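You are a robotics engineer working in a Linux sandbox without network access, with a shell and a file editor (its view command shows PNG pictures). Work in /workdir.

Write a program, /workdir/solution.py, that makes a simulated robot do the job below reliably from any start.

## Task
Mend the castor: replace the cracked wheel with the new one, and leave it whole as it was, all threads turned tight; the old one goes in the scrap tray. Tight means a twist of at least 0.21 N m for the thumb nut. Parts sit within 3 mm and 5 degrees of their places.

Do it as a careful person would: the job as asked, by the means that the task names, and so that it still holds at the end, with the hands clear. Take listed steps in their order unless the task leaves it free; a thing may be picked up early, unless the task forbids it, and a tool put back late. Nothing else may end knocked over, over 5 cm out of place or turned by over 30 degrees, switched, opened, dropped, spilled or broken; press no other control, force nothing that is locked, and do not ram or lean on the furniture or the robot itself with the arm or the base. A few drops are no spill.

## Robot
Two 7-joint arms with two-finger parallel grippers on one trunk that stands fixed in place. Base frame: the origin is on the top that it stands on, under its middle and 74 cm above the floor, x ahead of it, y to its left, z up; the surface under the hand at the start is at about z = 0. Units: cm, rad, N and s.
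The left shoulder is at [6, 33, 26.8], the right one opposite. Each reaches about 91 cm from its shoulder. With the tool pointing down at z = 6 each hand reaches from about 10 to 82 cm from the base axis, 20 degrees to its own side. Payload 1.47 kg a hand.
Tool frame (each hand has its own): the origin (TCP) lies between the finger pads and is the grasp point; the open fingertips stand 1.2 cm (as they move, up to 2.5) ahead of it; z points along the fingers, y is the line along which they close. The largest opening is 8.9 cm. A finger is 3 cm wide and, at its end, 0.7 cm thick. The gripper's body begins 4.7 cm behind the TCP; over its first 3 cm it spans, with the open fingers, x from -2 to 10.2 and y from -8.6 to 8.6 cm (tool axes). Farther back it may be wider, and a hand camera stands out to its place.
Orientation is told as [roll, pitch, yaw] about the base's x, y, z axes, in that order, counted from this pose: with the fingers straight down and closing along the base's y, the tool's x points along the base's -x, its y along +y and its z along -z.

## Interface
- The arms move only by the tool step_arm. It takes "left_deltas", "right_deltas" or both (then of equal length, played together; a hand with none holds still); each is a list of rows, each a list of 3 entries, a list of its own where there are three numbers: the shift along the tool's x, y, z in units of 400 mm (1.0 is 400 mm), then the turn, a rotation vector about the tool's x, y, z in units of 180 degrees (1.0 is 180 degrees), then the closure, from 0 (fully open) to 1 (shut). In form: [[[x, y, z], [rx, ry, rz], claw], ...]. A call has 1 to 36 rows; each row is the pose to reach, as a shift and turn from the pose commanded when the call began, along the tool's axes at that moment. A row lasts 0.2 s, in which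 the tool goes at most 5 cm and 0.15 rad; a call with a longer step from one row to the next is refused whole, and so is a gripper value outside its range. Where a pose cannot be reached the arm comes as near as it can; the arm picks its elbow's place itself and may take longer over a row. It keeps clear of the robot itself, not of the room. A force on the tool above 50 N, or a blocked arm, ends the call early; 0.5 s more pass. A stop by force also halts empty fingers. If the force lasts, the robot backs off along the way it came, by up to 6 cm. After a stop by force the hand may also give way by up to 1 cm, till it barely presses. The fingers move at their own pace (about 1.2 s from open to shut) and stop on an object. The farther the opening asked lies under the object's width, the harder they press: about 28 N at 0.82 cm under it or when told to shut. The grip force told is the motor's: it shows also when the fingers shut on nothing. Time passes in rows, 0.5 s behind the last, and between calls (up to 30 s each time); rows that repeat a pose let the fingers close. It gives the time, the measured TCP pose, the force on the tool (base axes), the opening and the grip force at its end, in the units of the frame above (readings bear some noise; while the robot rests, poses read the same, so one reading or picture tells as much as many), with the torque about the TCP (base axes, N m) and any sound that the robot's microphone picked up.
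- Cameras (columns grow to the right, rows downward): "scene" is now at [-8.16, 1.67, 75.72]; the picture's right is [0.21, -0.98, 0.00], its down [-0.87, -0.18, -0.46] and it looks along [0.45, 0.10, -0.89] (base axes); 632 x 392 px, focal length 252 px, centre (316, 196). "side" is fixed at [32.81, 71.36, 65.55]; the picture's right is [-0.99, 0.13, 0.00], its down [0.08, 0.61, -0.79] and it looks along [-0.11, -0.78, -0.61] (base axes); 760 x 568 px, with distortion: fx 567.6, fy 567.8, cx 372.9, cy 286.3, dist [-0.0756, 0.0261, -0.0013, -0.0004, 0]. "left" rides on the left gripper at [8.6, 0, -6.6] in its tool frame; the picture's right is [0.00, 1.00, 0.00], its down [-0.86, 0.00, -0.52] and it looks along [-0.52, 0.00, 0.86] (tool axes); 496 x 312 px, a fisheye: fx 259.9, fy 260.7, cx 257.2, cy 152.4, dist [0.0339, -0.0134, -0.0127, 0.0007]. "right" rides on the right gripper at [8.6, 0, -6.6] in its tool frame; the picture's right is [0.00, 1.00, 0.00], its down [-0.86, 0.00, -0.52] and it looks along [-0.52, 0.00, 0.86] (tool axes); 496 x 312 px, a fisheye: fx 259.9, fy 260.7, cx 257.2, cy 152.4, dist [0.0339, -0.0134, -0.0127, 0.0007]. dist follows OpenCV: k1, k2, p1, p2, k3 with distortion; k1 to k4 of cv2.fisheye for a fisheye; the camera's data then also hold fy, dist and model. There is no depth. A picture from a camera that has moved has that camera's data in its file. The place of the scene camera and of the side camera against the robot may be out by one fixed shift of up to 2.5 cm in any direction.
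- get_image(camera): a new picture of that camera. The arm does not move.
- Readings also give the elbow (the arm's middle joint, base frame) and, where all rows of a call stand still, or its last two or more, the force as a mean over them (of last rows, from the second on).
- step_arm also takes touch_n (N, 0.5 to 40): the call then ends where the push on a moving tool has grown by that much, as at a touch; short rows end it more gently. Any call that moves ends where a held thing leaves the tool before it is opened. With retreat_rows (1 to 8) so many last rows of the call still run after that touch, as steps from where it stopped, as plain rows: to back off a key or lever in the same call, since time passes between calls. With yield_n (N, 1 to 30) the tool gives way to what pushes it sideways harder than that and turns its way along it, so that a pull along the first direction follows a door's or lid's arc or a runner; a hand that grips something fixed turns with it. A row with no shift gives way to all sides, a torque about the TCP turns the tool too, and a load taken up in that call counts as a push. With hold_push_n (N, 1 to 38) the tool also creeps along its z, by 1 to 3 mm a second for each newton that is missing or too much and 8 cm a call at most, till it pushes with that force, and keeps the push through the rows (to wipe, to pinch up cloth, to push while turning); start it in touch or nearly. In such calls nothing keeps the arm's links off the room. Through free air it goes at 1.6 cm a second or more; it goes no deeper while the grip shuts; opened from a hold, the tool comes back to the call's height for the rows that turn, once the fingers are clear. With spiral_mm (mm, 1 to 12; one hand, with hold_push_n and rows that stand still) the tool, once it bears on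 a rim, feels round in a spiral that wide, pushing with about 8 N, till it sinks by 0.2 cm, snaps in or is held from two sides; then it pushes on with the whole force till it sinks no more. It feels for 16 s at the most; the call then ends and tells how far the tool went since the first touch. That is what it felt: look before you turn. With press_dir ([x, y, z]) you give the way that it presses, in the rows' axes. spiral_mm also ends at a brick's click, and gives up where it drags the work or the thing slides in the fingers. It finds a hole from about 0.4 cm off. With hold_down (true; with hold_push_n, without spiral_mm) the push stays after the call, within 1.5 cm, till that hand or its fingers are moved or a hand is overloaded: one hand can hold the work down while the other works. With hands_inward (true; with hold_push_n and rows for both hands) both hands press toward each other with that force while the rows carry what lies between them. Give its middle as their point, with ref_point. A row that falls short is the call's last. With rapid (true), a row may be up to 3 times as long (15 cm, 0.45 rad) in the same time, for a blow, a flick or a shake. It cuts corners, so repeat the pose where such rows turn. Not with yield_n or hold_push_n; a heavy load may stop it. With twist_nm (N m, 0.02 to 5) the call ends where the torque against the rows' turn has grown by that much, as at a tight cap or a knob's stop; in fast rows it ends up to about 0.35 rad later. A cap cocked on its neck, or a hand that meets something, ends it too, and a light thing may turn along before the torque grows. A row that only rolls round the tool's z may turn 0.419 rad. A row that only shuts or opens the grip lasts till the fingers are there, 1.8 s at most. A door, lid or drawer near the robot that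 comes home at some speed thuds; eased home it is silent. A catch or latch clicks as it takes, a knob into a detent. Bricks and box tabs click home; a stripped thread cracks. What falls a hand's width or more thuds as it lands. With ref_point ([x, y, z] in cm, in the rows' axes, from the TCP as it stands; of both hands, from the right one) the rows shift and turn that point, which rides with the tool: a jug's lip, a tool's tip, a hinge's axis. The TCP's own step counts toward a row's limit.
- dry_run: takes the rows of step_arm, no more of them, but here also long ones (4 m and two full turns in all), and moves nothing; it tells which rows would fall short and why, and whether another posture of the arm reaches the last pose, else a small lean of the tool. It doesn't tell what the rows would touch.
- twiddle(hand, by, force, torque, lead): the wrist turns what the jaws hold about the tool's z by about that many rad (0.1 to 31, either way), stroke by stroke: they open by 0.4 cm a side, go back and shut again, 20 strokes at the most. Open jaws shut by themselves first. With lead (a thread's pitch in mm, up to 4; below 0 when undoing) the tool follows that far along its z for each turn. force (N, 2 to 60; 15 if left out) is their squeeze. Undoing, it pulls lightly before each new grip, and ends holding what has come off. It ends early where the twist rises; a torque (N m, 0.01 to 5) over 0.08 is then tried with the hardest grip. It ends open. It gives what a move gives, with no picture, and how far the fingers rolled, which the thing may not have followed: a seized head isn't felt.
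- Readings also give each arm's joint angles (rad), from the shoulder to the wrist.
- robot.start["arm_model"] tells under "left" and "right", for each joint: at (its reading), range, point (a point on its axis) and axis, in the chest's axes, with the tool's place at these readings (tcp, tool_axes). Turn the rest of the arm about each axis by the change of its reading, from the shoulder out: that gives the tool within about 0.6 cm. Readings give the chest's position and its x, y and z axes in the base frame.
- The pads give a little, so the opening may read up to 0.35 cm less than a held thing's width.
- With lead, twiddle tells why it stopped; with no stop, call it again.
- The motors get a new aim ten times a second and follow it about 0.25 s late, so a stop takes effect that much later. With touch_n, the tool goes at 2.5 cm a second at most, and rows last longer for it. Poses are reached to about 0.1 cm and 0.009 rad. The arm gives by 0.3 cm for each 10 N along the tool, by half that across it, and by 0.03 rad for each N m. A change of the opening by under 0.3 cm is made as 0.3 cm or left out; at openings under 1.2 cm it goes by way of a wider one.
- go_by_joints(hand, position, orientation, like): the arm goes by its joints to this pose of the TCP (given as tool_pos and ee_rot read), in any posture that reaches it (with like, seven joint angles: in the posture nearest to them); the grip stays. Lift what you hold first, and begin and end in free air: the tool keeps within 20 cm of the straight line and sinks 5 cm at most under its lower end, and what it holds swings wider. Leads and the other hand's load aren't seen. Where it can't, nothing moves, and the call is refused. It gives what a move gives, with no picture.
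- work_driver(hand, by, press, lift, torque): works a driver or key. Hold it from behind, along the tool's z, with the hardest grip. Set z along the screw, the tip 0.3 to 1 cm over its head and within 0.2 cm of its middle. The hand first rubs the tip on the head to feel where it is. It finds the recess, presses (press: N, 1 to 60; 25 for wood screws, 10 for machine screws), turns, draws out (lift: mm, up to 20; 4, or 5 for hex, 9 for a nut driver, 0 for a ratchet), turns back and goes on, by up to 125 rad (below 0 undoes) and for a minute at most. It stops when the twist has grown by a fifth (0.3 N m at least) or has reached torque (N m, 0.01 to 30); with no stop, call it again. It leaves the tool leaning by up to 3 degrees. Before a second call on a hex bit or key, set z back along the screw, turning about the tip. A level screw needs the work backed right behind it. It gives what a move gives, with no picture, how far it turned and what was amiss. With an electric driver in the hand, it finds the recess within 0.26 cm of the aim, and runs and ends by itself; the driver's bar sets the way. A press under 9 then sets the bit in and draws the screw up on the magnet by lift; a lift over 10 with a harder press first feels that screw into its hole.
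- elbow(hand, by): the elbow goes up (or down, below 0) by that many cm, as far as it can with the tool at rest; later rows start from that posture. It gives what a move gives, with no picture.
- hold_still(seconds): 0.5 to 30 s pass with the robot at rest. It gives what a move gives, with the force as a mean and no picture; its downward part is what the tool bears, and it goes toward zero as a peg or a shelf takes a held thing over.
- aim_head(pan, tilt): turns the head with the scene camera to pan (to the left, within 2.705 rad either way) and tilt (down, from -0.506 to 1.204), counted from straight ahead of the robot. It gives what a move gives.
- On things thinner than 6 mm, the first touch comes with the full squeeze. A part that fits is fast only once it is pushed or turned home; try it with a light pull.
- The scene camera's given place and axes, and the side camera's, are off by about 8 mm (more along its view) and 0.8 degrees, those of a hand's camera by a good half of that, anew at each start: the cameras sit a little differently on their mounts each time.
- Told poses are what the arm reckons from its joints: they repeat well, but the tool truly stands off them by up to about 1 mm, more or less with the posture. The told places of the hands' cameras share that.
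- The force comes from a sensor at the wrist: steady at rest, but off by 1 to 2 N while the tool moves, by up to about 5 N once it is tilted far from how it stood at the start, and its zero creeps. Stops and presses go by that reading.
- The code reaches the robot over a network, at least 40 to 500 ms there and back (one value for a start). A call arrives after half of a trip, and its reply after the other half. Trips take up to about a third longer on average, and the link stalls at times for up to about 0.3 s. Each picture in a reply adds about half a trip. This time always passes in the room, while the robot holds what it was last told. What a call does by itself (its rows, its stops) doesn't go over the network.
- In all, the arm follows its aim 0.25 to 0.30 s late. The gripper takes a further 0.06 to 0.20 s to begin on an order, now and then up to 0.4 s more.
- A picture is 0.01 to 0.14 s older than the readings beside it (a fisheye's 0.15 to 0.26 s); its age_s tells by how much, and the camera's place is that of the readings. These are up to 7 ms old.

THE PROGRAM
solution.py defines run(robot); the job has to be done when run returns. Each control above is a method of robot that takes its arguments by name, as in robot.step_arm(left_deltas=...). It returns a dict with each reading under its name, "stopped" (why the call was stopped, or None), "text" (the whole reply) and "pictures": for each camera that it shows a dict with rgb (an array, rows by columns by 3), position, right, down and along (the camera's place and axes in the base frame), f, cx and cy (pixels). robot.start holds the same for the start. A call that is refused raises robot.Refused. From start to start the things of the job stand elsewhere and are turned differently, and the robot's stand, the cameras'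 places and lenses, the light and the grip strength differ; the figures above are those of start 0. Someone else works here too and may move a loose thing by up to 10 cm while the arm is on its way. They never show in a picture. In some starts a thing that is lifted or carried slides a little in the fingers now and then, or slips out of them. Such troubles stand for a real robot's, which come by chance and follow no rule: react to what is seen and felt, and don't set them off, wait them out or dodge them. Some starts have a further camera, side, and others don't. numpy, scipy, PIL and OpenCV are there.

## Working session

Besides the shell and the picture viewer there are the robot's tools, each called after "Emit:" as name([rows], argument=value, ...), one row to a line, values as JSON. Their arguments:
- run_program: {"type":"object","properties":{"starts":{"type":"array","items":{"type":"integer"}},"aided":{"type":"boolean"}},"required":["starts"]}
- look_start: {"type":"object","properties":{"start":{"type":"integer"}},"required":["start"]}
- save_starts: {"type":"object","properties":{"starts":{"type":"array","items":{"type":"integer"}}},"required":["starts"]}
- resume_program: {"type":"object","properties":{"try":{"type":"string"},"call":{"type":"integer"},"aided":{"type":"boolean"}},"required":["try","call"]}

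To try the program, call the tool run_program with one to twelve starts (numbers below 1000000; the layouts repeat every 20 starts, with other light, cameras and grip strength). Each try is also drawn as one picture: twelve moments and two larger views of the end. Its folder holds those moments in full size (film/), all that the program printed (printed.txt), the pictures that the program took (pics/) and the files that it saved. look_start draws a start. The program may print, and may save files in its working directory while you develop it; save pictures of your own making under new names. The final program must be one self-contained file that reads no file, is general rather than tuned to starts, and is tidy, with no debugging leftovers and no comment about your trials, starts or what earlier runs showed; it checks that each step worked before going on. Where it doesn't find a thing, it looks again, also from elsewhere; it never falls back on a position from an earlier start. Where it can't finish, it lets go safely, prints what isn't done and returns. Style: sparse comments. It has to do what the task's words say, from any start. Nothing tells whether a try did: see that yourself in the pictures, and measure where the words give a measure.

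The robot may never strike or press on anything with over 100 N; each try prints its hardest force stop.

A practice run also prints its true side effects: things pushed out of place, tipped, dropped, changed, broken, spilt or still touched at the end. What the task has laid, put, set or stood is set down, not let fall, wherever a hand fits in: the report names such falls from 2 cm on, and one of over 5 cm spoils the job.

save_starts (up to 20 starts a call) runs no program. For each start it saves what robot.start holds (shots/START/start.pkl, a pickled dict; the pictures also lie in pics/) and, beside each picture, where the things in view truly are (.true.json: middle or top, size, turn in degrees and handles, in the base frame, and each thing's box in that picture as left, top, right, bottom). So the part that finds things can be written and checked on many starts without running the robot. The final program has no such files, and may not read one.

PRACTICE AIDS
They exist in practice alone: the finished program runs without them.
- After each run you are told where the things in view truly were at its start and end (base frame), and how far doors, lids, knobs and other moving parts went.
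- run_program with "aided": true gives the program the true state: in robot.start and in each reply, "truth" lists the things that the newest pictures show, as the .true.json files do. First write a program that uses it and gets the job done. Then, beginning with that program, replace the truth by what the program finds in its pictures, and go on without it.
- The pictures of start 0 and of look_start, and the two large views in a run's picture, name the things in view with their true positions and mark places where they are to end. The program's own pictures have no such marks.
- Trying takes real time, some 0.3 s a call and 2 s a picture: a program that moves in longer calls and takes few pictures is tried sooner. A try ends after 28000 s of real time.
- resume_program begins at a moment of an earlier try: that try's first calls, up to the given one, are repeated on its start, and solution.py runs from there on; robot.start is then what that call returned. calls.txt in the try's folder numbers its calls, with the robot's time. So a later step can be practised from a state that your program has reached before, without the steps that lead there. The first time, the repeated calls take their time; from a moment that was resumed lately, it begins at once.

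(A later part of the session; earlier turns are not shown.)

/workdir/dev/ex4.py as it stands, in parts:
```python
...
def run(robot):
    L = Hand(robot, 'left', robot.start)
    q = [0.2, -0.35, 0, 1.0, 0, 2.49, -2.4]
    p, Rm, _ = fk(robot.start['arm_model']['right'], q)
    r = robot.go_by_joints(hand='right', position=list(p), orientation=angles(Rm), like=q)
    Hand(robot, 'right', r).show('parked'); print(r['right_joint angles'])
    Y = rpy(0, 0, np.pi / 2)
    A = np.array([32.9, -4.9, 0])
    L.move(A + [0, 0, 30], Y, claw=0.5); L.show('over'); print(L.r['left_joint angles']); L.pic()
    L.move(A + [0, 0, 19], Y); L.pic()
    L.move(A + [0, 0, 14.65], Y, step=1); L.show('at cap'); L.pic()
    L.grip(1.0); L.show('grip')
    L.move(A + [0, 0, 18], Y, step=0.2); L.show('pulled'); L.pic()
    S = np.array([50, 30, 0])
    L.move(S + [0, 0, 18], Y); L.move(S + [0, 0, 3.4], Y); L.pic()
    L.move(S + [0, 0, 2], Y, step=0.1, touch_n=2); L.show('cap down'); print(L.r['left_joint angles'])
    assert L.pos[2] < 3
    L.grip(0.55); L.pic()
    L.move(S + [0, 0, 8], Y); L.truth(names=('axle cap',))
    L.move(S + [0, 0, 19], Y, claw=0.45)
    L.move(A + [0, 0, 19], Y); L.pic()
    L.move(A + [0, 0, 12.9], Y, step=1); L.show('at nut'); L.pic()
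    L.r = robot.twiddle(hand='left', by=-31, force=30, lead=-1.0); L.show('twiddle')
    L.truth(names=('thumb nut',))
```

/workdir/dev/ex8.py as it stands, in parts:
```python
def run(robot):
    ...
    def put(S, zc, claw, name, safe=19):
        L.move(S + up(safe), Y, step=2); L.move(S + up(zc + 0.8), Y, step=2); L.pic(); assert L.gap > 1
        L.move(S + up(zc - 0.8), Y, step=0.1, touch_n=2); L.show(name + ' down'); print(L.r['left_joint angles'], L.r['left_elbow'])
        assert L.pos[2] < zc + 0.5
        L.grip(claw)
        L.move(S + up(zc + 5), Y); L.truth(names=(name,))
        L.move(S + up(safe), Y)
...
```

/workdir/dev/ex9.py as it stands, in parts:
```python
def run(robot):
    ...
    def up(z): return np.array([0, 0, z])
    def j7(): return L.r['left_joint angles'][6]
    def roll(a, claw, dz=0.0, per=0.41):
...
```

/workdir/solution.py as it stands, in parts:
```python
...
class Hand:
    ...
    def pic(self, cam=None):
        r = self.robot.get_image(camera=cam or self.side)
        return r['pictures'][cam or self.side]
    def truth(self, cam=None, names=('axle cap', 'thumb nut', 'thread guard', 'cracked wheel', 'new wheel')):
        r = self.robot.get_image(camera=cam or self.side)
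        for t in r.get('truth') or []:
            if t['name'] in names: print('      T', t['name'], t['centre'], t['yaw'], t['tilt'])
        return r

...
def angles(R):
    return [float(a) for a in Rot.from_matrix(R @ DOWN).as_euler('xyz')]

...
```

View /tmp/a.png

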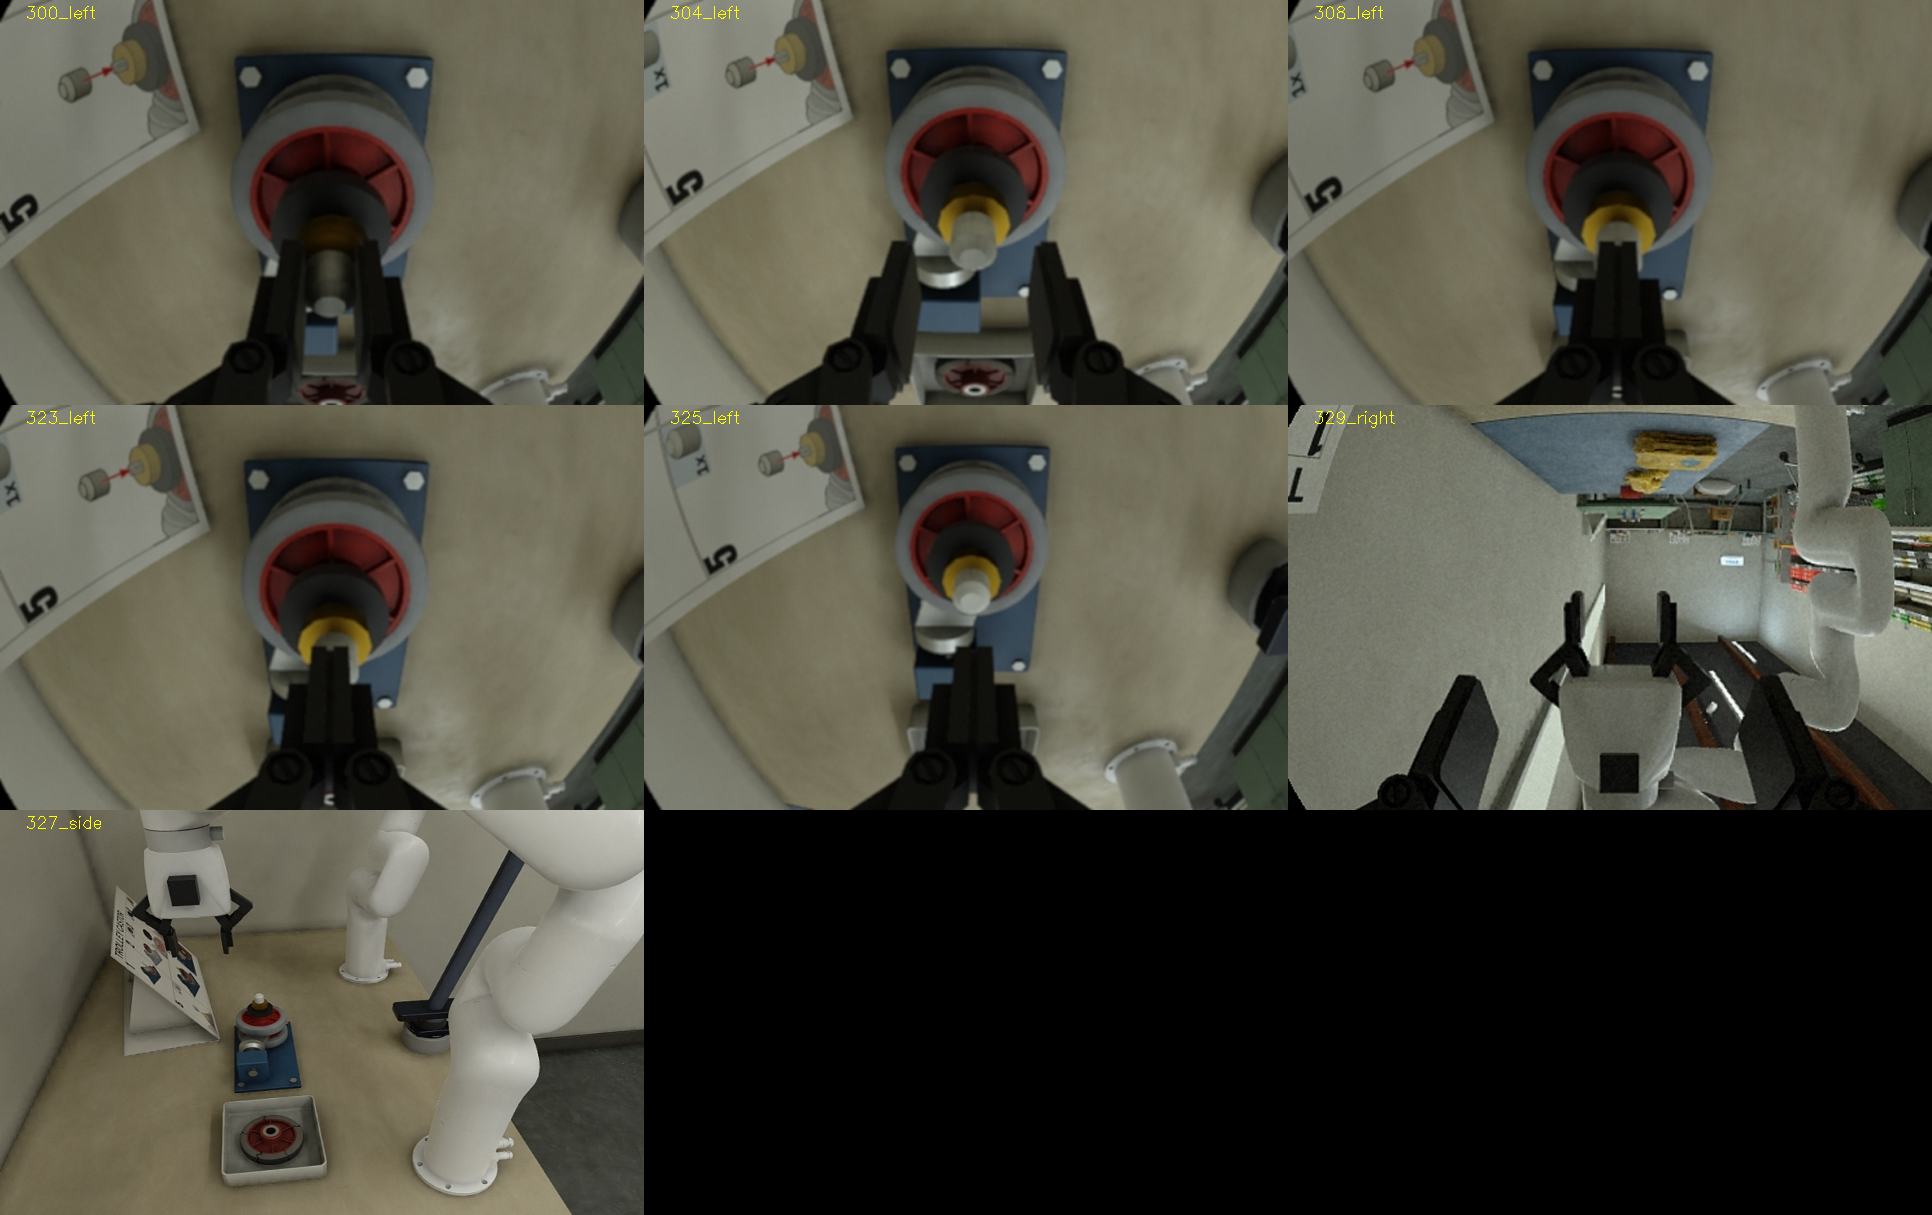

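```bash
cd /workdir; cat > dev/motion.py <<'EOF'
import numpy as np
import cv2
from scipy.optimize import least_squares
from scipy.spatial.transform import Rotation

UP = np.array([0.0, 0.0, 1.0])
DOWN = np.diag([-1.0, 1.0, -1.0])
SHOULDER = np.array([6.0, 33.0])
FULL_GAP = 8.87


class Trouble(Exception):
    """A step did not work."""


class Slipped(Trouble):
    """The held part has left the fingers."""


def wrap(angle):
    return (angle + np.pi) % (2 * np.pi) - np.pi


def at(xy, z):
    return np.array([xy[0], xy[1], z], float)


def attitude(yaw, tilt=0.0):
    """Tool axes; a positive tilt lifts the camera's side of the hand."""
    return Rotation.from_euler('z', yaw).as_matrix() @ DOWN @ Rotation.from_euler('y', tilt).as_matrix()


def bearing(pos):
    return np.arctan2(pos[1] - SHOULDER[1], pos[0] - SHOULDER[0])


def tip_reach(gap):
    """How far the fingertips stand ahead of the TCP at this opening."""
    return float(np.interp(gap, [0, 1.8, 3.07, 4.41, 5.8, 7.08, 8.87], [2.46, 2.53, 2.49, 2.36, 2.13, 1.85, 1.23]))


def forward(model, joints, chest):
    """TCP place and tool axes of an arm at these joint angles."""
    turn, shift = np.eye(3), np.zeros(3)
    for point, axis, zero, angle in zip(model['point'], model['axis'], model['at'], joints):
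        step = Rotation.from_rotvec(np.array(axis) / np.linalg.norm(axis) * (angle - zero)).as_matrix()
        shift = shift + turn @ (point - step @ point)
        turn = turn @ step
    return turn @ model['tcp'] + shift + chest, turn @ np.array(model['tool_axes']).T


class Arm:
    """The left arm, moved in base coordinates."""

    def __init__(self, robot):
        self.robot, self.last = robot, robot.start
        self.claw, self.holding = 0.0, False

    pos = property(lambda self: np.array(self.last['left_tool_pos'], float))
    rot = property(lambda self: Rotation.from_euler('xyz', self.last['left_ee_rot']).as_matrix() @ DOWN)
    yaw = property(lambda self: float(np.arctan2(-self.rot[0, 1], self.rot[1, 1])))
    tilt = property(lambda self: float(np.arctan2(self.rot[2, 0], -self.rot[2, 2])))
    gap = property(lambda self: self.last['left_finger_gap'])
    force = property(lambda self: np.array(self.last['left_contact_force'], float))
    twist = property(lambda self: self.last['left_moment'][2])
    wrist = property(lambda self: self.last['left_joint angles'][6])
    stopped = property(lambda self: bool(self.last['stopped']))

    def heard(self, sound):
        return any(line.startswith('heard') and sound in line for line in self.last['text'].split('\n'))

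    def row(self, shift=(0, 0, 0), turn=(0, 0, 0)):
        return [[float(v) / 40 for v in shift], [float(v) / np.pi for v in turn], float(self.claw)]

    def play(self, rows, **options):
        self.last = self.robot.step_arm(left_deltas=rows, **options)
        LOG(self, rows, options)
        if self.holding and self.gap < 0.8:
            self.holding = False
            raise Slipped('the part left the fingers')

    def wrist_at(self, pos, yaw):
        """The wrist angle that a pose would take."""
        return wrap(self.wrist + yaw - self.yaw - wrap(bearing(pos) - bearing(self.pos)))

    def rows_to(self, pos, yaw, tilt, step):
        turn = self.wrist_at(pos, yaw) - self.wrist + wrap(bearing(pos) - bearing(self.pos))
        way, lean = pos - self.pos, tilt - self.tilt
        count = int(max(1, np.ceil(np.linalg.norm(way) / step), np.ceil(np.hypot(turn, lean) / 0.135)))
        rows = []
        for part in np.arange(1, count + 1) / count:
            if abs(turn * part) > 3.0:
                break
            rot = attitude(self.yaw + turn * part, self.tilt + lean * part)
            rows.append(self.row(self.rot.T @ way * part, Rotation.from_matrix(self.rot.T @ rot).as_rotvec()))
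        return rows[:34], len(rows) == count <= 34

    def go(self, pos, yaw=None, tilt=0.0, step=3.5, rest=0, touch=None):
        """Straight move; returns True if it ended at a touch."""
        pos, yaw = np.array(pos, float), self.yaw if yaw is None else yaw
        for _ in range(8):
            rows, whole = self.rows_to(pos, yaw, tilt, step)
            self.play(rows + rows[-1:] * (rest if whole else 0), **({'touch_n': touch} if touch else {}))
            if self.stopped:
                if touch and 'as was asked' in self.last['stopped']:
                    return True
                raise Trouble(self.last['stopped'])
            if 'out of reach' in self.last['text'] and np.linalg.norm(pos - self.pos) > 0.4:
                raise Trouble('a pose is out of reach')
            if whole:
                return False
        raise Trouble('the arm does not get to its pose')

    def settle(self, pos, yaw=None, tilt=0.0, within=0.035):
        yaw = self.yaw if yaw is None else yaw
        for _ in range(4):
            if np.linalg.norm((pos - self.pos) * [1, 1, 0.5]) < within:
                return
            self.go(pos, yaw, tilt, step=1.0)

    def roll_rows(self, angle, advance=0.0, step=0.41):
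        count = int(max(1, np.ceil(abs(angle) / step)))
        return [self.row((0, 0, advance * k / count), (0, 0, angle * k / count)) for k in range(1, count + 1)]

    def nudge(self, shift=(0, 0, 0), turn=0.0):
        """A small step in base axes from the commanded pose, with the force read at rest."""
        self.play([self.row(self.rot.T @ shift, (0, 0, turn))] * 3)

    def set_gap(self, gap):
        self.claw = float(np.clip(1 - gap / FULL_GAP, 0, 1))

    def open(self, gap):
        self.holding = False
        self.set_gap(gap)
        self.play([self.row()])

    def shut(self):
        self.claw = 1.0
        self.play([self.row()])

    def picture(self):
        reply = self.robot.get_image(camera='left')
        return reply['pictures']['left']


def park_right(robot):
    """Stands the right arm upright over its foot, out of the left arm's way and off the wall."""
    joints = [0.15, -0.25, 0.0, 0.55, 0.0, 1.3, -2.9]
    pos, rot = forward(robot.start['arm_model']['right'], joints, np.array(robot.start['chest position']))
    reply = robot.go_by_joints(hand='right', position=pos.tolist(), like=joints,
                               orientation=Rotation.from_matrix(rot @ DOWN).as_euler('xyz').tolist())
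    if reply['stopped']:
        raise Trouble(reply['stopped'])
    return reply
EOF
cat > dev/log.py <<'EOF'

import pickle
def LOG(arm, rows, options):
    r = arm.last
    extra = [l[:110] for l in r['text'].split('\n') if not l.startswith(('left_', 'right_', 'clock', 'chest', 'head pan', 'right joints allow', 'left joints allow', 'taken'))]
    with open('log.txt', 'a') as f:
        f.write(f"t={r['clock']:.1f} n={len(rows)} p={r['left_tool_pos']} r={r['left_ee_rot']} F={r['left_contact_force']} M={r['left_moment']} gap={r['left_finger_gap']} gf={r['left_finger_force']} q={r['left_joint angles']} {options or ''} {' | '.join(extra)}\n")
def NOTE(*a):
    with open('log.txt', 'a') as f: f.write('## ' + ' '.join(str(x) for x in a) + '\n')
EOF
cat > dev/col1.py <<'EOF'

def run(robot):
    T = {t['name']: t for t in robot.start['truth']}
    arm = Arm(robot); shots = []
    def shot(tag):
        r = robot.get_image(camera='left')
        for t in r['truth']: T[t['name']] = t
        shots.append(dict(tag=tag, pic=r['pictures']['left'], truth=r['truth'], pos=arm.pos, rot=arm.rot, gap=arm.gap))
        pickle.dump(shots, open('shots.pkl', 'wb'))
    arm.last = park_right(robot); print(arm.last['right_tool_pos'], arm.last['right_joint angles'])
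    for pos, yaw, tilt in (([42, 28, 40], 1.0, 0.3), ([30, 8, 40], 0.0, 0.3), ([28, -18, 40], 0.0, 0.3), ([36, -4, 40], 2.6, 0.3)):
        arm.go(pos, yaw, tilt, rest=2); shot('survey')
    A = np.array(T['axle cap']['centre'][:2])
    base = bearing(A) + np.pi
    for k, (rel, z) in enumerate(((0.8, 26), (2.36, 17.5), (0.79, 17.5), (-0.79, 17.5), (-2.36, 17.5), (-1.0, 24))):
        arm.go(at(A, z), base + rel, rest=2); shot('calib')
    arm.set_gap(4.2); arm.go(at(A, 14.55), step=1.5); arm.settle(at(A, 14.55)); arm.shut(); shot('cap on')
    arm.holding = True; peak = 0
    for k in range(14):
        arm.nudge([0, 0, 0.1]); peak = min(peak, arm.force[2])
        if arm.heard('pop'): break
    print('pull', peak, k, arm.last['left_finger_force'])
    arm.go(at(A, 16.6), step=1, rest=2); shot('cap held')
    tray = np.array(T['scrap tray']['centre'][:2])
    S = tray + [18, 3]
    arm.go(at(S, 16.6)); arm.go(at(S, 3.3), rest=2); shot('cap held')
    print('down', arm.go(at(S, 2), step=0.1, touch=2), arm.pos)
    arm.open(4.2); arm.go(at(S, 7), rest=2); shot('cap table')
    arm.go(at(S, 20), rest=2); shot('cap far')
    arm.go(at(tray, 20), bearing(tray) + np.pi - 1.0, rest=2); shot('tray')
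    arm.go(at(tray, 5.2), step=2); print('tray', arm.pos, arm.last['left_joint angles'], arm.last['left_elbow'])
    arm.go(at(tray, 20), step=2)
    N = np.array(T['new wheel']['centre'][:2])
    tilt = 0.35 if np.linalg.norm(N - SHOULDER) > 68 else 0.0
    arm.go(at(A, 20))
    ok = []
    for rel in np.arange(-2.5, 2.6, 0.5):
        rot = attitude(bearing(N) + np.pi + rel, tilt); d = arm.wrist_at(N, bearing(N) + np.pi + rel)
        rows = [arm.row(arm.rot.T @ (at(N, z) - arm.pos), Rotation.from_matrix(arm.rot.T @ rot).as_rotvec()) for z in (20, 4.8)]
        txt = robot.dry_run(left_deltas=rows)['text']
        NOTE(rel, txt[:300].replace('\n', ' '))
        if txt.startswith('every row'): ok.append(round(float(rel), 1))
    print('new wheel rel ok', ok)
    rel = min(ok, key=abs)
    arm.go(at(N, 20), bearing(N) + np.pi + rel, tilt, rest=2); shot('new')
    arm.go(at(N, 12), None, tilt, rest=2); shot('new')
    print('new', arm.pos, arm.last['left_joint angles'], arm.last['left_elbow'])
EOF
cat dev/motion.py dev/log.py dev/col1.py > solution.py
```

```text
(no output)
```

Emit:
run_program(starts=[19,3,12], aided=true)

```text
start 19: the program ran to its end; ended at 88 s after 61 calls; force stops 0; side effects: none; picture: runs/013_start19/film.png
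truly, at the start (base frame, cm): new wheel middle [28.4, -5.8, 1.8], turned -103.0 degrees; thread guard middle [22.9, 10.1, 9.6], turned -90.0 degrees; thumb nut middle [22.9, 10.1, 10.9], turned -90.0 degrees; axle cap middle [22.9, 10.1, 12.8], turned -90.0 degrees; cracked wheel middle [22.9, 10.1, 7.2], turned -90.0 degrees; castor scrap top [22.9, 40.1, 0.4], turned -90.0 degrees; scrap tray middle [22.9, 40.1, 2.0], turned -90.0 degrees; leaflet middle [49.4, -2.5, 13.3], turned -84.0 degrees
truly, at the end (base frame, cm): new wheel middle [28.4, -5.8, 1.8], turned -103.0 degrees; thread guard middle [22.9, 10.1, 9.6], turned -90.0 degrees; thumb nut middle [22.9, 10.1, 10.9], turned -90.0 degrees; axle cap middle [40.9, 43.1, 0.9], turned -86.0 degrees; cracked wheel middle [22.9, 10.1, 7.2], turned -90.0 degrees; castor scrap top [22.9, 40.1, 0.4], turned -90.0 degrees; leaflet middle [49.4, -2.5, 13.3], turned -84.0 degrees
[31.21, -29.17, 98.36] [0.148, -0.244, 0.002, 0.541, 0.002, 1.304, -2.899]
pull -9.9 4 28.0
down True [40.94 43.1   2.7 ]
tray [22.93 40.07  5.23] [0.211, -1.072, -1.033, 3.161, -1.042, 1.063, -0.372] [-16.89, 42.49, 43.2]
new wheel rel ok [-2.5, -2.0, -1.5, -1.0, -0.5, 0.0, 0.5, 1.0, 1.5, 2.0, 2.5]
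new [28.4  -5.76 12.01] [0.911, 0.08, 0.136, 2.281, -0.01, 0.78, 0.007] [10.11, 26.6, 55.6]

start 3: the program ran to its end; ended at 92 s after 67 calls; force stops 0; side effects: none; picture: runs/013_start3/film.png
truly, at the start (base frame, cm): new wheel middle [31.2, -38.5, 1.8], turned -40.0 degrees; thread guard middle [32.9, -4.9, 9.6], turned -90.0 degrees; thumb nut middle [32.9, -4.9, 10.9], turned -90.0 degrees; axle cap middle [32.9, -4.9, 12.8], turned -90.0 degrees; cracked wheel middle [32.9, -4.9, 7.2], turned -90.0 degrees; castor scrap top [32.9, 25.1, 0.4], turned -90.0 degrees; leaflet middle [55.2, -29.2, 13.3], turned -90.0 degrees; scrap tray middle [32.9, 25.1, 2.0], turned -90.0 degrees
truly, at the end (base frame, cm): new wheel middle [31.2, -38.5, 1.8], turned -40.0 degrees; thread guard middle [32.9, -4.9, 9.6], turned -90.0 degrees; thumb nut middle [32.9, -4.9, 10.9], turned -90.0 degrees; axle cap middle [50.9, 28.0, 0.9], turned -87.0 degrees; cracked wheel middle [32.9, -4.9, 7.2], turned -90.0 degrees; castor scrap top [32.9, 25.1, 0.4], turned -90.0 degrees; leaflet middle [55.2, -29.2, 13.3], turned -90.0 degrees
[31.17, -29.17, 98.34] [0.176, -0.241, -0.007, 0.534, -0.016, 1.309, -2.897]
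pull -16.8 7 27.8
down True [50.91 28.02  2.65]
tray [32.81 25.11  5.17] [0.33, -0.265, -0.052, 2.918, -0.023, 0.487, -0.983] [3.6, 34.1, 56.5]
new wheel rel ok [-0.5, 0.0, 0.5]
new [ 31.15 -38.49  11.88] [1.021, 0.925, 0.347, 1.136, -0.367, 0.782, 0.168] [18.21, 9.6, 40.51]

start 12: the program ran to its end; ended at 87 s after 65 calls; force stops 0; side effects: none; picture: runs/013_start12/film.png
truly, at the start (base frame, cm): new wheel middle [28.1, -27.6, 1.8], turned 8.0 degrees; thread guard middle [22.9, -4.9, 9.6], turned -90.0 degrees; thumb nut middle [22.9, -4.9, 10.9], turned -90.0 degrees; axle cap middle [22.9, -4.9, 12.8], turned -90.0 degrees; cracked wheel middle [22.9, -4.9, 7.2], turned -90.0 degrees; castor scrap top [22.9, 25.1, 0.4], turned -90.0 degrees; leaflet middle [52.2, -21.2, 13.3], turned -94.0 degrees; scrap tray middle [22.9, 25.1, 2.0], turned -90.0 degrees
truly, at the end (base frame, cm): new wheel middle [28.1, -27.6, 1.8], turned 8.0 degrees; thread guard middle [22.9, -4.9, 9.6], turned -90.0 degrees; thumb nut middle [22.9, -4.9, 10.9], turned -90.0 degrees; axle cap middle [41.0, 28.1, 0.9], turned -91.0 degrees; cracked wheel middle [22.9, -4.9, 7.2], turned -90.0 degrees; castor scrap top [22.9, 25.1, 0.4], turned -90.0 degrees; leaflet middle [52.2, -21.2, 13.3], turned -94.0 degrees
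[31.15, -29.21, 98.42] [0.15, -0.237, 0.0, 0.527, -0.002, 1.311, -2.902]
pull -12.4 5 28.0
down True [40.9  28.1   2.74]
tray [22.84 25.05  5.2 ] [1.009, -0.99, -0.963, 3.161, -0.976, 0.979, -0.41] [-2.5, 54.6, 45.39]
new wheel rel ok [-2.5, -2.0, -1.5, -1.0, -0.5, 0.0, 0.5, 1.0, 1.5, 2.0, 2.5]
new [ 28.04 -27.6   11.99] [1.541, 0.761, -0.468, 1.333, 0.351, 1.131, -0.185] [9.1, 9.5, 44.81]
```

```bash
cd /workdir; ls runs | tail -3; ls runs/013*
```

```text
013_start12
013_start19
013_start3
runs/013_start12:
calls.txt
film
film.png
log.txt
pics
printed.txt
shots.pkl
solution.py

runs/013_start19:
calls.txt
film
film.png
log.txt
pics
printed.txt
shots.pkl
solution.py

runs/013_start3:
calls.txt
film
film.png
log.txt
pics
printed.txt
shots.pkl
solution.py
```

```bash
cd /workdir && ls -la . dev runs | head -80 && cat dev/motion.py
```

```text
.:
total 40
drwxr-xr-x  7 agent agent 4096 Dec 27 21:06 .
drwxr-xr-x 22 root  root  4096 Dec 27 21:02 ..
drwxr-xr-x  2 agent agent 4096 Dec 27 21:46 dev
drwxr-xr-x  2 agent agent 4096 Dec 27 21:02 pics
drwxr-xr-x 16 agent agent 4096 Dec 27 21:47 runs
drwxr-xr-x 22 agent agent 4096 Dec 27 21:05 shots
-rw-r--r--  1 agent agent 9649 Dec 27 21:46 solution.py
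drwxr-xr-x  3 agent agent 4096 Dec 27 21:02 start0

dev:
total 80
drwxr-xr-x 2 agent agent 4096 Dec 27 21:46 .
drwxr-xr-x 7 agent agent 4096 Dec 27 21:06 ..
-rw-r--r-- 1 agent agent 3317 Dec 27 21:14 base.py
-rw-r--r-- 1 agent agent 1119 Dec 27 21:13 cam.py
-rw-r--r-- 1 agent agent 2703 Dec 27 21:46 col1.py
-rw-r--r-- 1 agent agent  933 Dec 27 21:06 ex1.py
-rw-r--r-- 1 agent agent 1040 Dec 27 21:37 ex10.py
-rw-r--r-- 1 agent agent  924 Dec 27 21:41 ex11.py
-rw-r--r-- 1 agent agent  788 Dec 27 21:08 ex2.py
-rw-r--r-- 1 agent agent  808 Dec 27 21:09 ex3.py
-rw-r--r-- 1 agent agent 1386 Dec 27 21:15 ex4.py
-rw-r--r-- 1 agent agent 1503 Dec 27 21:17 ex5.py
-rw-r--r-- 1 agent agent 2125 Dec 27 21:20 ex6.py
-rw-r--r-- 1 agent agent  403 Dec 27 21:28 ex7.py
-rw-r--r-- 1 agent agent 2126 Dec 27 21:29 ex8.py
-rw-r--r-- 1 agent agent 1738 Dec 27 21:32 ex9.py
-rw-r--r-- 1 agent agent  641 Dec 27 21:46 log.py
-rw-r--r-- 1 agent agent  576 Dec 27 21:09 mont.py
-rw-r--r-- 1 agent agent 6305 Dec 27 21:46 motion.py

runs:
total 64
drwxr-xr-x 16 agent agent 4096 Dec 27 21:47 .
drwxr-xr-x  7 agent agent 4096 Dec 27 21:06 ..
drwxr-xr-x  4 agent agent 4096 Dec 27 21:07 002_start0
drwxr-xr-x  4 agent agent 4096 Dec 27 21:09 003_start0
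drwxr-xr-x  4 agent agent 4096 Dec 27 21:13 004_start0
drwxr-xr-x  4 agent agent 4096 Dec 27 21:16 005_start0
drwxr-xr-x  4 agent agent 4096 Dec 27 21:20 006_start0
drwxr-xr-x  4 agent agent 4096 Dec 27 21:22 007_start0
drwxr-xr-x  4 agent agent 4096 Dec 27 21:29 008_start0
drwxr-xr-x  4 agent agent 4096 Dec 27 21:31 009_start0
drwxr-xr-x  4 agent agent 4096 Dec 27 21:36 010_start0
drwxr-xr-x  4 agent agent 4096 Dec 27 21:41 011_start0
drwxr-xr-x  4 agent agent 4096 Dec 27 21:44 012_start0
drwxr-xr-x  4 agent agent 4096 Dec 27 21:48 013_start12
drwxr-xr-x  4 agent agent 4096 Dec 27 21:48 013_start19
drwxr-xr-x  4 agent agent 4096 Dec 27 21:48 013_start3
import numpy as np
import cv2
from scipy.optimize import least_squares
from scipy.spatial.transform import Rotation

UP = np.array([0.0, 0.0, 1.0])
DOWN = np.diag([-1.0, 1.0, -1.0])
SHOULDER = np.array([6.0, 33.0])
FULL_GAP = 8.87


class Trouble(Exception):
    """A step did not work."""


class Slipped(Trouble):
    """The held part has left the fingers."""


def wrap(angle):
    return (angle + np.pi) % (2 * np.pi) - np.pi


def at(xy, z):
    return np.array([xy[0], xy[1], z], float)


def attitude(yaw, tilt=0.0):
    """Tool axes; a positive tilt lifts the camera's side of the hand."""
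    return Rotation.from_euler('z', yaw).as_matrix() @ DOWN @ Rotation.from_euler('y', tilt).as_matrix()


def bearing(pos):
    return np.arctan2(pos[1] - SHOULDER[1], pos[0] - SHOULDER[0])


def tip_reach(gap):
    """How far the fingertips stand ahead of the TCP at this opening."""
    return float(np.interp(gap, [0, 1.8, 3.07, 4.41, 5.8, 7.08, 8.87], [2.46, 2.53, 2.49, 2.36, 2.13, 1.85, 1.23]))


def forward(model, joints, chest):
    """TCP place and tool axes of an arm at these joint angles."""
    turn, shift = np.eye(3), np.zeros(3)
    for point, axis, zero, angle in zip(model['point'], model['axis'], model['at'], joints):
        step = Rotation.from_rotvec(np.array(axis) / np.linalg.norm(axis) * (angle - zero)).as_matrix()
        shift = shift + turn @ (point - step @ point)
        turn = turn @ step
    return turn @ model['tcp'] + shift + chest, turn @ np.array(model['tool_axes']).T


class Arm:
    """The left arm, moved in base coordinates."""

    def __init__(self, robot):
        self.robot, self.last = robot, robot.start
        self.claw, self.holding = 0.0, False

    pos = property(lambda self: np.array(self.last['left_tool_pos'], float))
    rot = property(lambda self: Rotation.from_euler('xyz', self.last['left_ee_rot']).as_matrix() @ DOWN)
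    yaw = property(lambda self: float(np.arctan2(-self.rot[0, 1], self.rot[1, 1])))
    tilt = property(lambda self: float(np.arctan2(self.rot[2, 0], -self.rot[2, 2])))
    gap = property(lambda self: self.last['left_finger_gap'])
    force = property(lambda self: np.array(self.last['left_contact_force'], float))
    twist = property(lambda self: self.last['left_moment'][2])
    wrist = property(lambda self: self.last['left_joint angles'][6])
    stopped = property(lambda self: bool(self.last['stopped']))

    def heard(self, sound):
        return any(line.startswith('heard') and sound in line for line in self.last['text'].split('\n'))

    def row(self, shift=(0, 0, 0), turn=(0, 0, 0)):
        return [[float(v) / 40 for v in shift], [float(v) / np.pi for v in turn], float(self.claw)]

    def play(self, rows, **options):
        self.last = self.robot.step_arm(left_deltas=rows, **options)
        LOG(self, rows, options)
        if self.holding and self.gap < 0.8:
            self.holding = False
            raise Slipped('the part left the fingers')

    def wrist_at(self, pos, yaw):
        """The wrist angle that a pose would take."""
        return wrap(self.wrist + yaw - self.yaw - wrap(bearing(pos) - bearing(self.pos)))

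    def rows_to(self, pos, yaw, tilt, step):
        turn = self.wrist_at(pos, yaw) - self.wrist + wrap(bearing(pos) - bearing(self.pos))
        way, lean = pos - self.pos, tilt - self.tilt
        count = int(max(1, np.ceil(np.linalg.norm(way) / step), np.ceil(np.hypot(turn, lean) / 0.135)))
        rows = []
        for part in np.arange(1, count + 1) / count:
            if abs(turn * part) > 3.0:
                break
            rot = attitude(self.yaw + turn * part, self.tilt + lean * part)
            rows.append(self.row(self.rot.T @ way * part, Rotation.from_matrix(self.rot.T @ rot).as_rotvec()))
        return rows[:34], len(rows) == count <= 34

    def go(self, pos, yaw=None, tilt=0.0, step=3.5, rest=0, touch=None):
        """Straight move; returns True if it ended at a touch."""
        pos, yaw = np.array(pos, float), self.yaw if yaw is None else yaw
        for _ in range(8):
            rows, whole = self.rows_to(pos, yaw, tilt, step)
            self.play(rows + rows[-1:] * (rest if whole else 0), **({'touch_n': touch} if touch else {}))
            if self.stopped:
                if touch and 'as was asked' in self.last['stopped']:
                    return True
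                raise Trouble(self.last['stopped'])
            if 'out of reach' in self.last['text'] and np.linalg.norm(pos - self.pos) > 0.4:
                raise Trouble('a pose is out of reach')
            if whole:
                return False
        raise Trouble('the arm does not get to its pose')

    def settle(self, pos, yaw=None, tilt=0.0, within=0.035):
        yaw = self.yaw if yaw is None else yaw
        for _ in range(4):
            if np.linalg.norm((pos - self.pos) * [1, 1, 0.5]) < within:
                return
            self.go(pos, yaw, tilt, step=1.0)

    def roll_rows(self, angle, advance=0.0, step=0.41):
        count = int(max(1, np.ceil(abs(angle) / step)))
        return [self.row((0, 0, advance * k / count), (0, 0, angle * k / count)) for k in range(1, count + 1)]

    def nudge(self, shift=(0, 0, 0), turn=0.0):
        """A small step in base axes from the commanded pose, with the force read at rest."""
        self.play([self.row(self.rot.T @ shift, (0, 0, turn))] * 3)

    def set_gap(self, gap):
        self.claw = float(np.clip(1 - gap / FULL_GAP, 0, 1))

    def open(self, gap):
        self.holding = False
        self.set_gap(gap)
        self.play([self.row()])

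    def shut(self):
        self.claw = 1.0
        self.play([self.row()])

    def picture(self):
        reply = self.robot.get_image(camera='left')
        return reply['pictures']['left']


def park_right(robot):
    """Stands the right arm upright over its foot, out of the left arm's way and off the wall."""
    joints = [0.15, -0.25, 0.0, 0.55, 0.0, 1.3, -2.9]
    pos, rot = forward(robot.start['arm_model']['right'], joints, np.array(robot.start['chest position']))
    reply = robot.go_by_joints(hand='right', position=pos.tolist(), like=joints,
                               orientation=Rotation.from_matrix(rot @ DOWN).as_euler('xyz').tolist())
    if reply['stopped']:
        raise Trouble(reply['stopped'])
    return reply
```

```bash
cd /workdir && cat dev/col1.py dev/log.py dev/cam.py dev/mont.py; nproc; free -g
```

```text
def run(robot):
    T = {t['name']: t for t in robot.start['truth']}
    arm = Arm(robot); shots = []
    def shot(tag):
        r = robot.get_image(camera='left')
        for t in r['truth']: T[t['name']] = t
        shots.append(dict(tag=tag, pic=r['pictures']['left'], truth=r['truth'], pos=arm.pos, rot=arm.rot, gap=arm.gap))
        pickle.dump(shots, open('shots.pkl', 'wb'))
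    arm.last = park_right(robot); print(arm.last['right_tool_pos'], arm.last['right_joint angles'])
    for pos, yaw, tilt in (([42, 28, 40], 1.0, 0.3), ([30, 8, 40], 0.0, 0.3), ([28, -18, 40], 0.0, 0.3), ([36, -4, 40], 2.6, 0.3)):
        arm.go(pos, yaw, tilt, rest=2); shot('survey')
    A = np.array(T['axle cap']['centre'][:2])
    base = bearing(A) + np.pi
    for k, (rel, z) in enumerate(((0.8, 26), (2.36, 17.5), (0.79, 17.5), (-0.79, 17.5), (-2.36, 17.5), (-1.0, 24))):
        arm.go(at(A, z), base + rel, rest=2); shot('calib')
    arm.set_gap(4.2); arm.go(at(A, 14.55), step=1.5); arm.settle(at(A, 14.55)); arm.shut(); shot('cap on')
    arm.holding = True; peak = 0
    for k in range(14):
        arm.nudge([0, 0, 0.1]); peak = min(peak, arm.force[2])
        if arm.heard('pop'): break
    print('pull', peak, k, arm.last['left_finger_force'])
    arm.go(at(A, 16.6), step=1, rest=2); shot('cap held')
    tray = np.array(T['scrap tray']['centre'][:2])
    S = tray + [18, 3]
    arm.go(at(S, 16.6)); arm.go(at(S, 3.3), rest=2); shot('cap held')
    print('down', arm.go(at(S, 2), step=0.1, touch=2), arm.pos)
    arm.open(4.2); arm.go(at(S, 7), rest=2); shot('cap table')
    arm.go(at(S, 20), rest=2); shot('cap far')
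    arm.go(at(tray, 20), bearing(tray) + np.pi - 1.0, rest=2); shot('tray')
    arm.go(at(tray, 5.2), step=2); print('tray', arm.pos, arm.last['left_joint angles'], arm.last['left_elbow'])
    arm.go(at(tray, 20), step=2)
    N = np.array(T['new wheel']['centre'][:2])
    tilt = 0.35 if np.linalg.norm(N - SHOULDER) > 68 else 0.0
    arm.go(at(A, 20))
    ok = []
    for rel in np.arange(-2.5, 2.6, 0.5):
        rot = attitude(bearing(N) + np.pi + rel, tilt); d = arm.wrist_at(N, bearing(N) + np.pi + rel)
        rows = [arm.row(arm.rot.T @ (at(N, z) - arm.pos), Rotation.from_matrix(arm.rot.T @ rot).as_rotvec()) for z in (20, 4.8)]
        txt = robot.dry_run(left_deltas=rows)['text']
        NOTE(rel, txt[:300].replace('\n', ' '))
        if txt.startswith('every row'): ok.append(round(float(rel), 1))
    print('new wheel rel ok', ok)
    rel = min(ok, key=abs)
    arm.go(at(N, 20), bearing(N) + np.pi + rel, tilt, rest=2); shot('new')
    arm.go(at(N, 12), None, tilt, rest=2); shot('new')
    print('new', arm.pos, arm.last['left_joint angles'], arm.last['left_elbow'])

import pickle
def LOG(arm, rows, options):
    r = arm.last
    extra = [l[:110] for l in r['text'].split('\n') if not l.startswith(('left_', 'right_', 'clock', 'chest', 'head pan', 'right joints allow', 'left joints allow', 'taken'))]
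    with open('log.txt', 'a') as f:
        f.write(f"t={r['clock']:.1f} n={len(rows)} p={r['left_tool_pos']} r={r['left_ee_rot']} F={r['left_contact_force']} M={r['left_moment']} gap={r['left_finger_gap']} gf={r['left_finger_force']} q={r['left_joint angles']} {options or ''} {' | '.join(extra)}\n")
def NOTE(*a):
    with open('log.txt', 'a') as f: f.write('## ' + ' '.join(str(x) for x in a) + '\n')
import numpy as np, cv2, json, pickle
def axes(p): return np.array([p['right'],p['down'],p['along']],float)
def project(p,P):
    q=(np.asarray(P,float)-np.array(p['position']))@axes(p).T
    fy=p.get('fy',p['f']); m=p.get('model')
    x,y,z=q[...,0],q[...,1],q[...,2]
    if m=='fisheye':
        r=np.hypot(x,y)+1e-12; t=np.arctan2(r,z); k=p['dist']
        td=t*(1+k[0]*t**2+k[1]*t**4+k[2]*t**6+k[3]*t**8)
        a,b=x/r*td,y/r*td
    else:
        a,b=x/z,y/z
        if m=='radial':
            k=p['dist']; r2=a*a+b*b; s=1+k[0]*r2+k[1]*r2**2+k[4]*r2**3
            a,b=a*s+2*k[2]*a*b+k[3]*(r2+2*a*a), b*s+k[2]*(r2+2*b*b)+2*k[3]*a*b
    return np.stack([p['cx']+p['f']*a,p['cy']+fy*b],-1),z
def top(p,z=0,xr=(-20,90),yr=(-80,70),s=5):
    xs=np.arange(xr[1],xr[0],-1/s); ys=np.arange(yr[1],yr[0],-1/s)
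    X,Y=np.meshgrid(xs,ys,indexing='ij')
    uv,d=project(p,np.stack([X,Y,np.full_like(X,z)],-1))
    uv[d<0]=-1
    return cv2.remap(p['rgb'],uv[...,0].astype('f4'),uv[...,1].astype('f4'),cv2.INTER_LINEAR)
def load(f):
    p=json.load(open(f+'.json')); p['rgb']=cv2.imread(f+'.png')[...,::-1].copy(); return p
import sys,glob,cv2,numpy as np
# usage: mont.py out run scale cols names...
out,run,s,cols=sys.argv[1],sys.argv[2],float(sys.argv[3]),int(sys.argv[4])
names=sys.argv[5:]
fs=[f for n in names for f in sorted(glob.glob(f'{run}/{n}.png'))]
ims=[]
for f in fs:
    i=cv2.imread(f); i=cv2.resize(i,(int(496*s),int(312*s)),interpolation=cv2.INTER_CUBIC)
    cv2.putText(i,f.split('/')[-1][:-4],(25,18),0,0.55,(0,255,255),1); ims.append(i)
while len(ims)%cols: ims.append(np.zeros_like(ims[0]))
cv2.imwrite(out,np.vstack([np.hstack(ims[r:r+cols]) for r in range(0,len(ims),cols)]))
2
               total        used        free      shared  buff/cache   available
Mem:               3           0           3           0           0           3
Swap:              0           0           0
```

```bash
cd /workdir && ls runs/013_start19/pics | head -40; python3 dev/mont.py /tmp/a.png runs/013_start19/pics 1 4 '*left'; python3 dev/mont.py /tmp/b.png runs/013_start3/pics 1 4 '*left';  python3 dev/mont.py /tmp/c.png runs/013_start12/pics 1 4 '*left'
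```

```text
000_left.json
000_left.png
000_right.json
000_right.png
000_scene.json
000_scene.png
000_side.json
000_side.png
005_left.json
005_left.png
008_left.json
008_left.png
010_left.json
010_left.png
013_left.json
013_left.png
015_left.json
015_left.png
018_left.json
018_left.png
020_left.json
020_left.png
023_left.json
023_left.png
025_left.json
025_left.png
028_left.json
028_left.png
031_left.json
031_left.png
040_left.json
040_left.png
044_left.json
044_left.png
049_left.json
049_left.png
051_left.json
051_left.png
054_left.json
054_left.png
```

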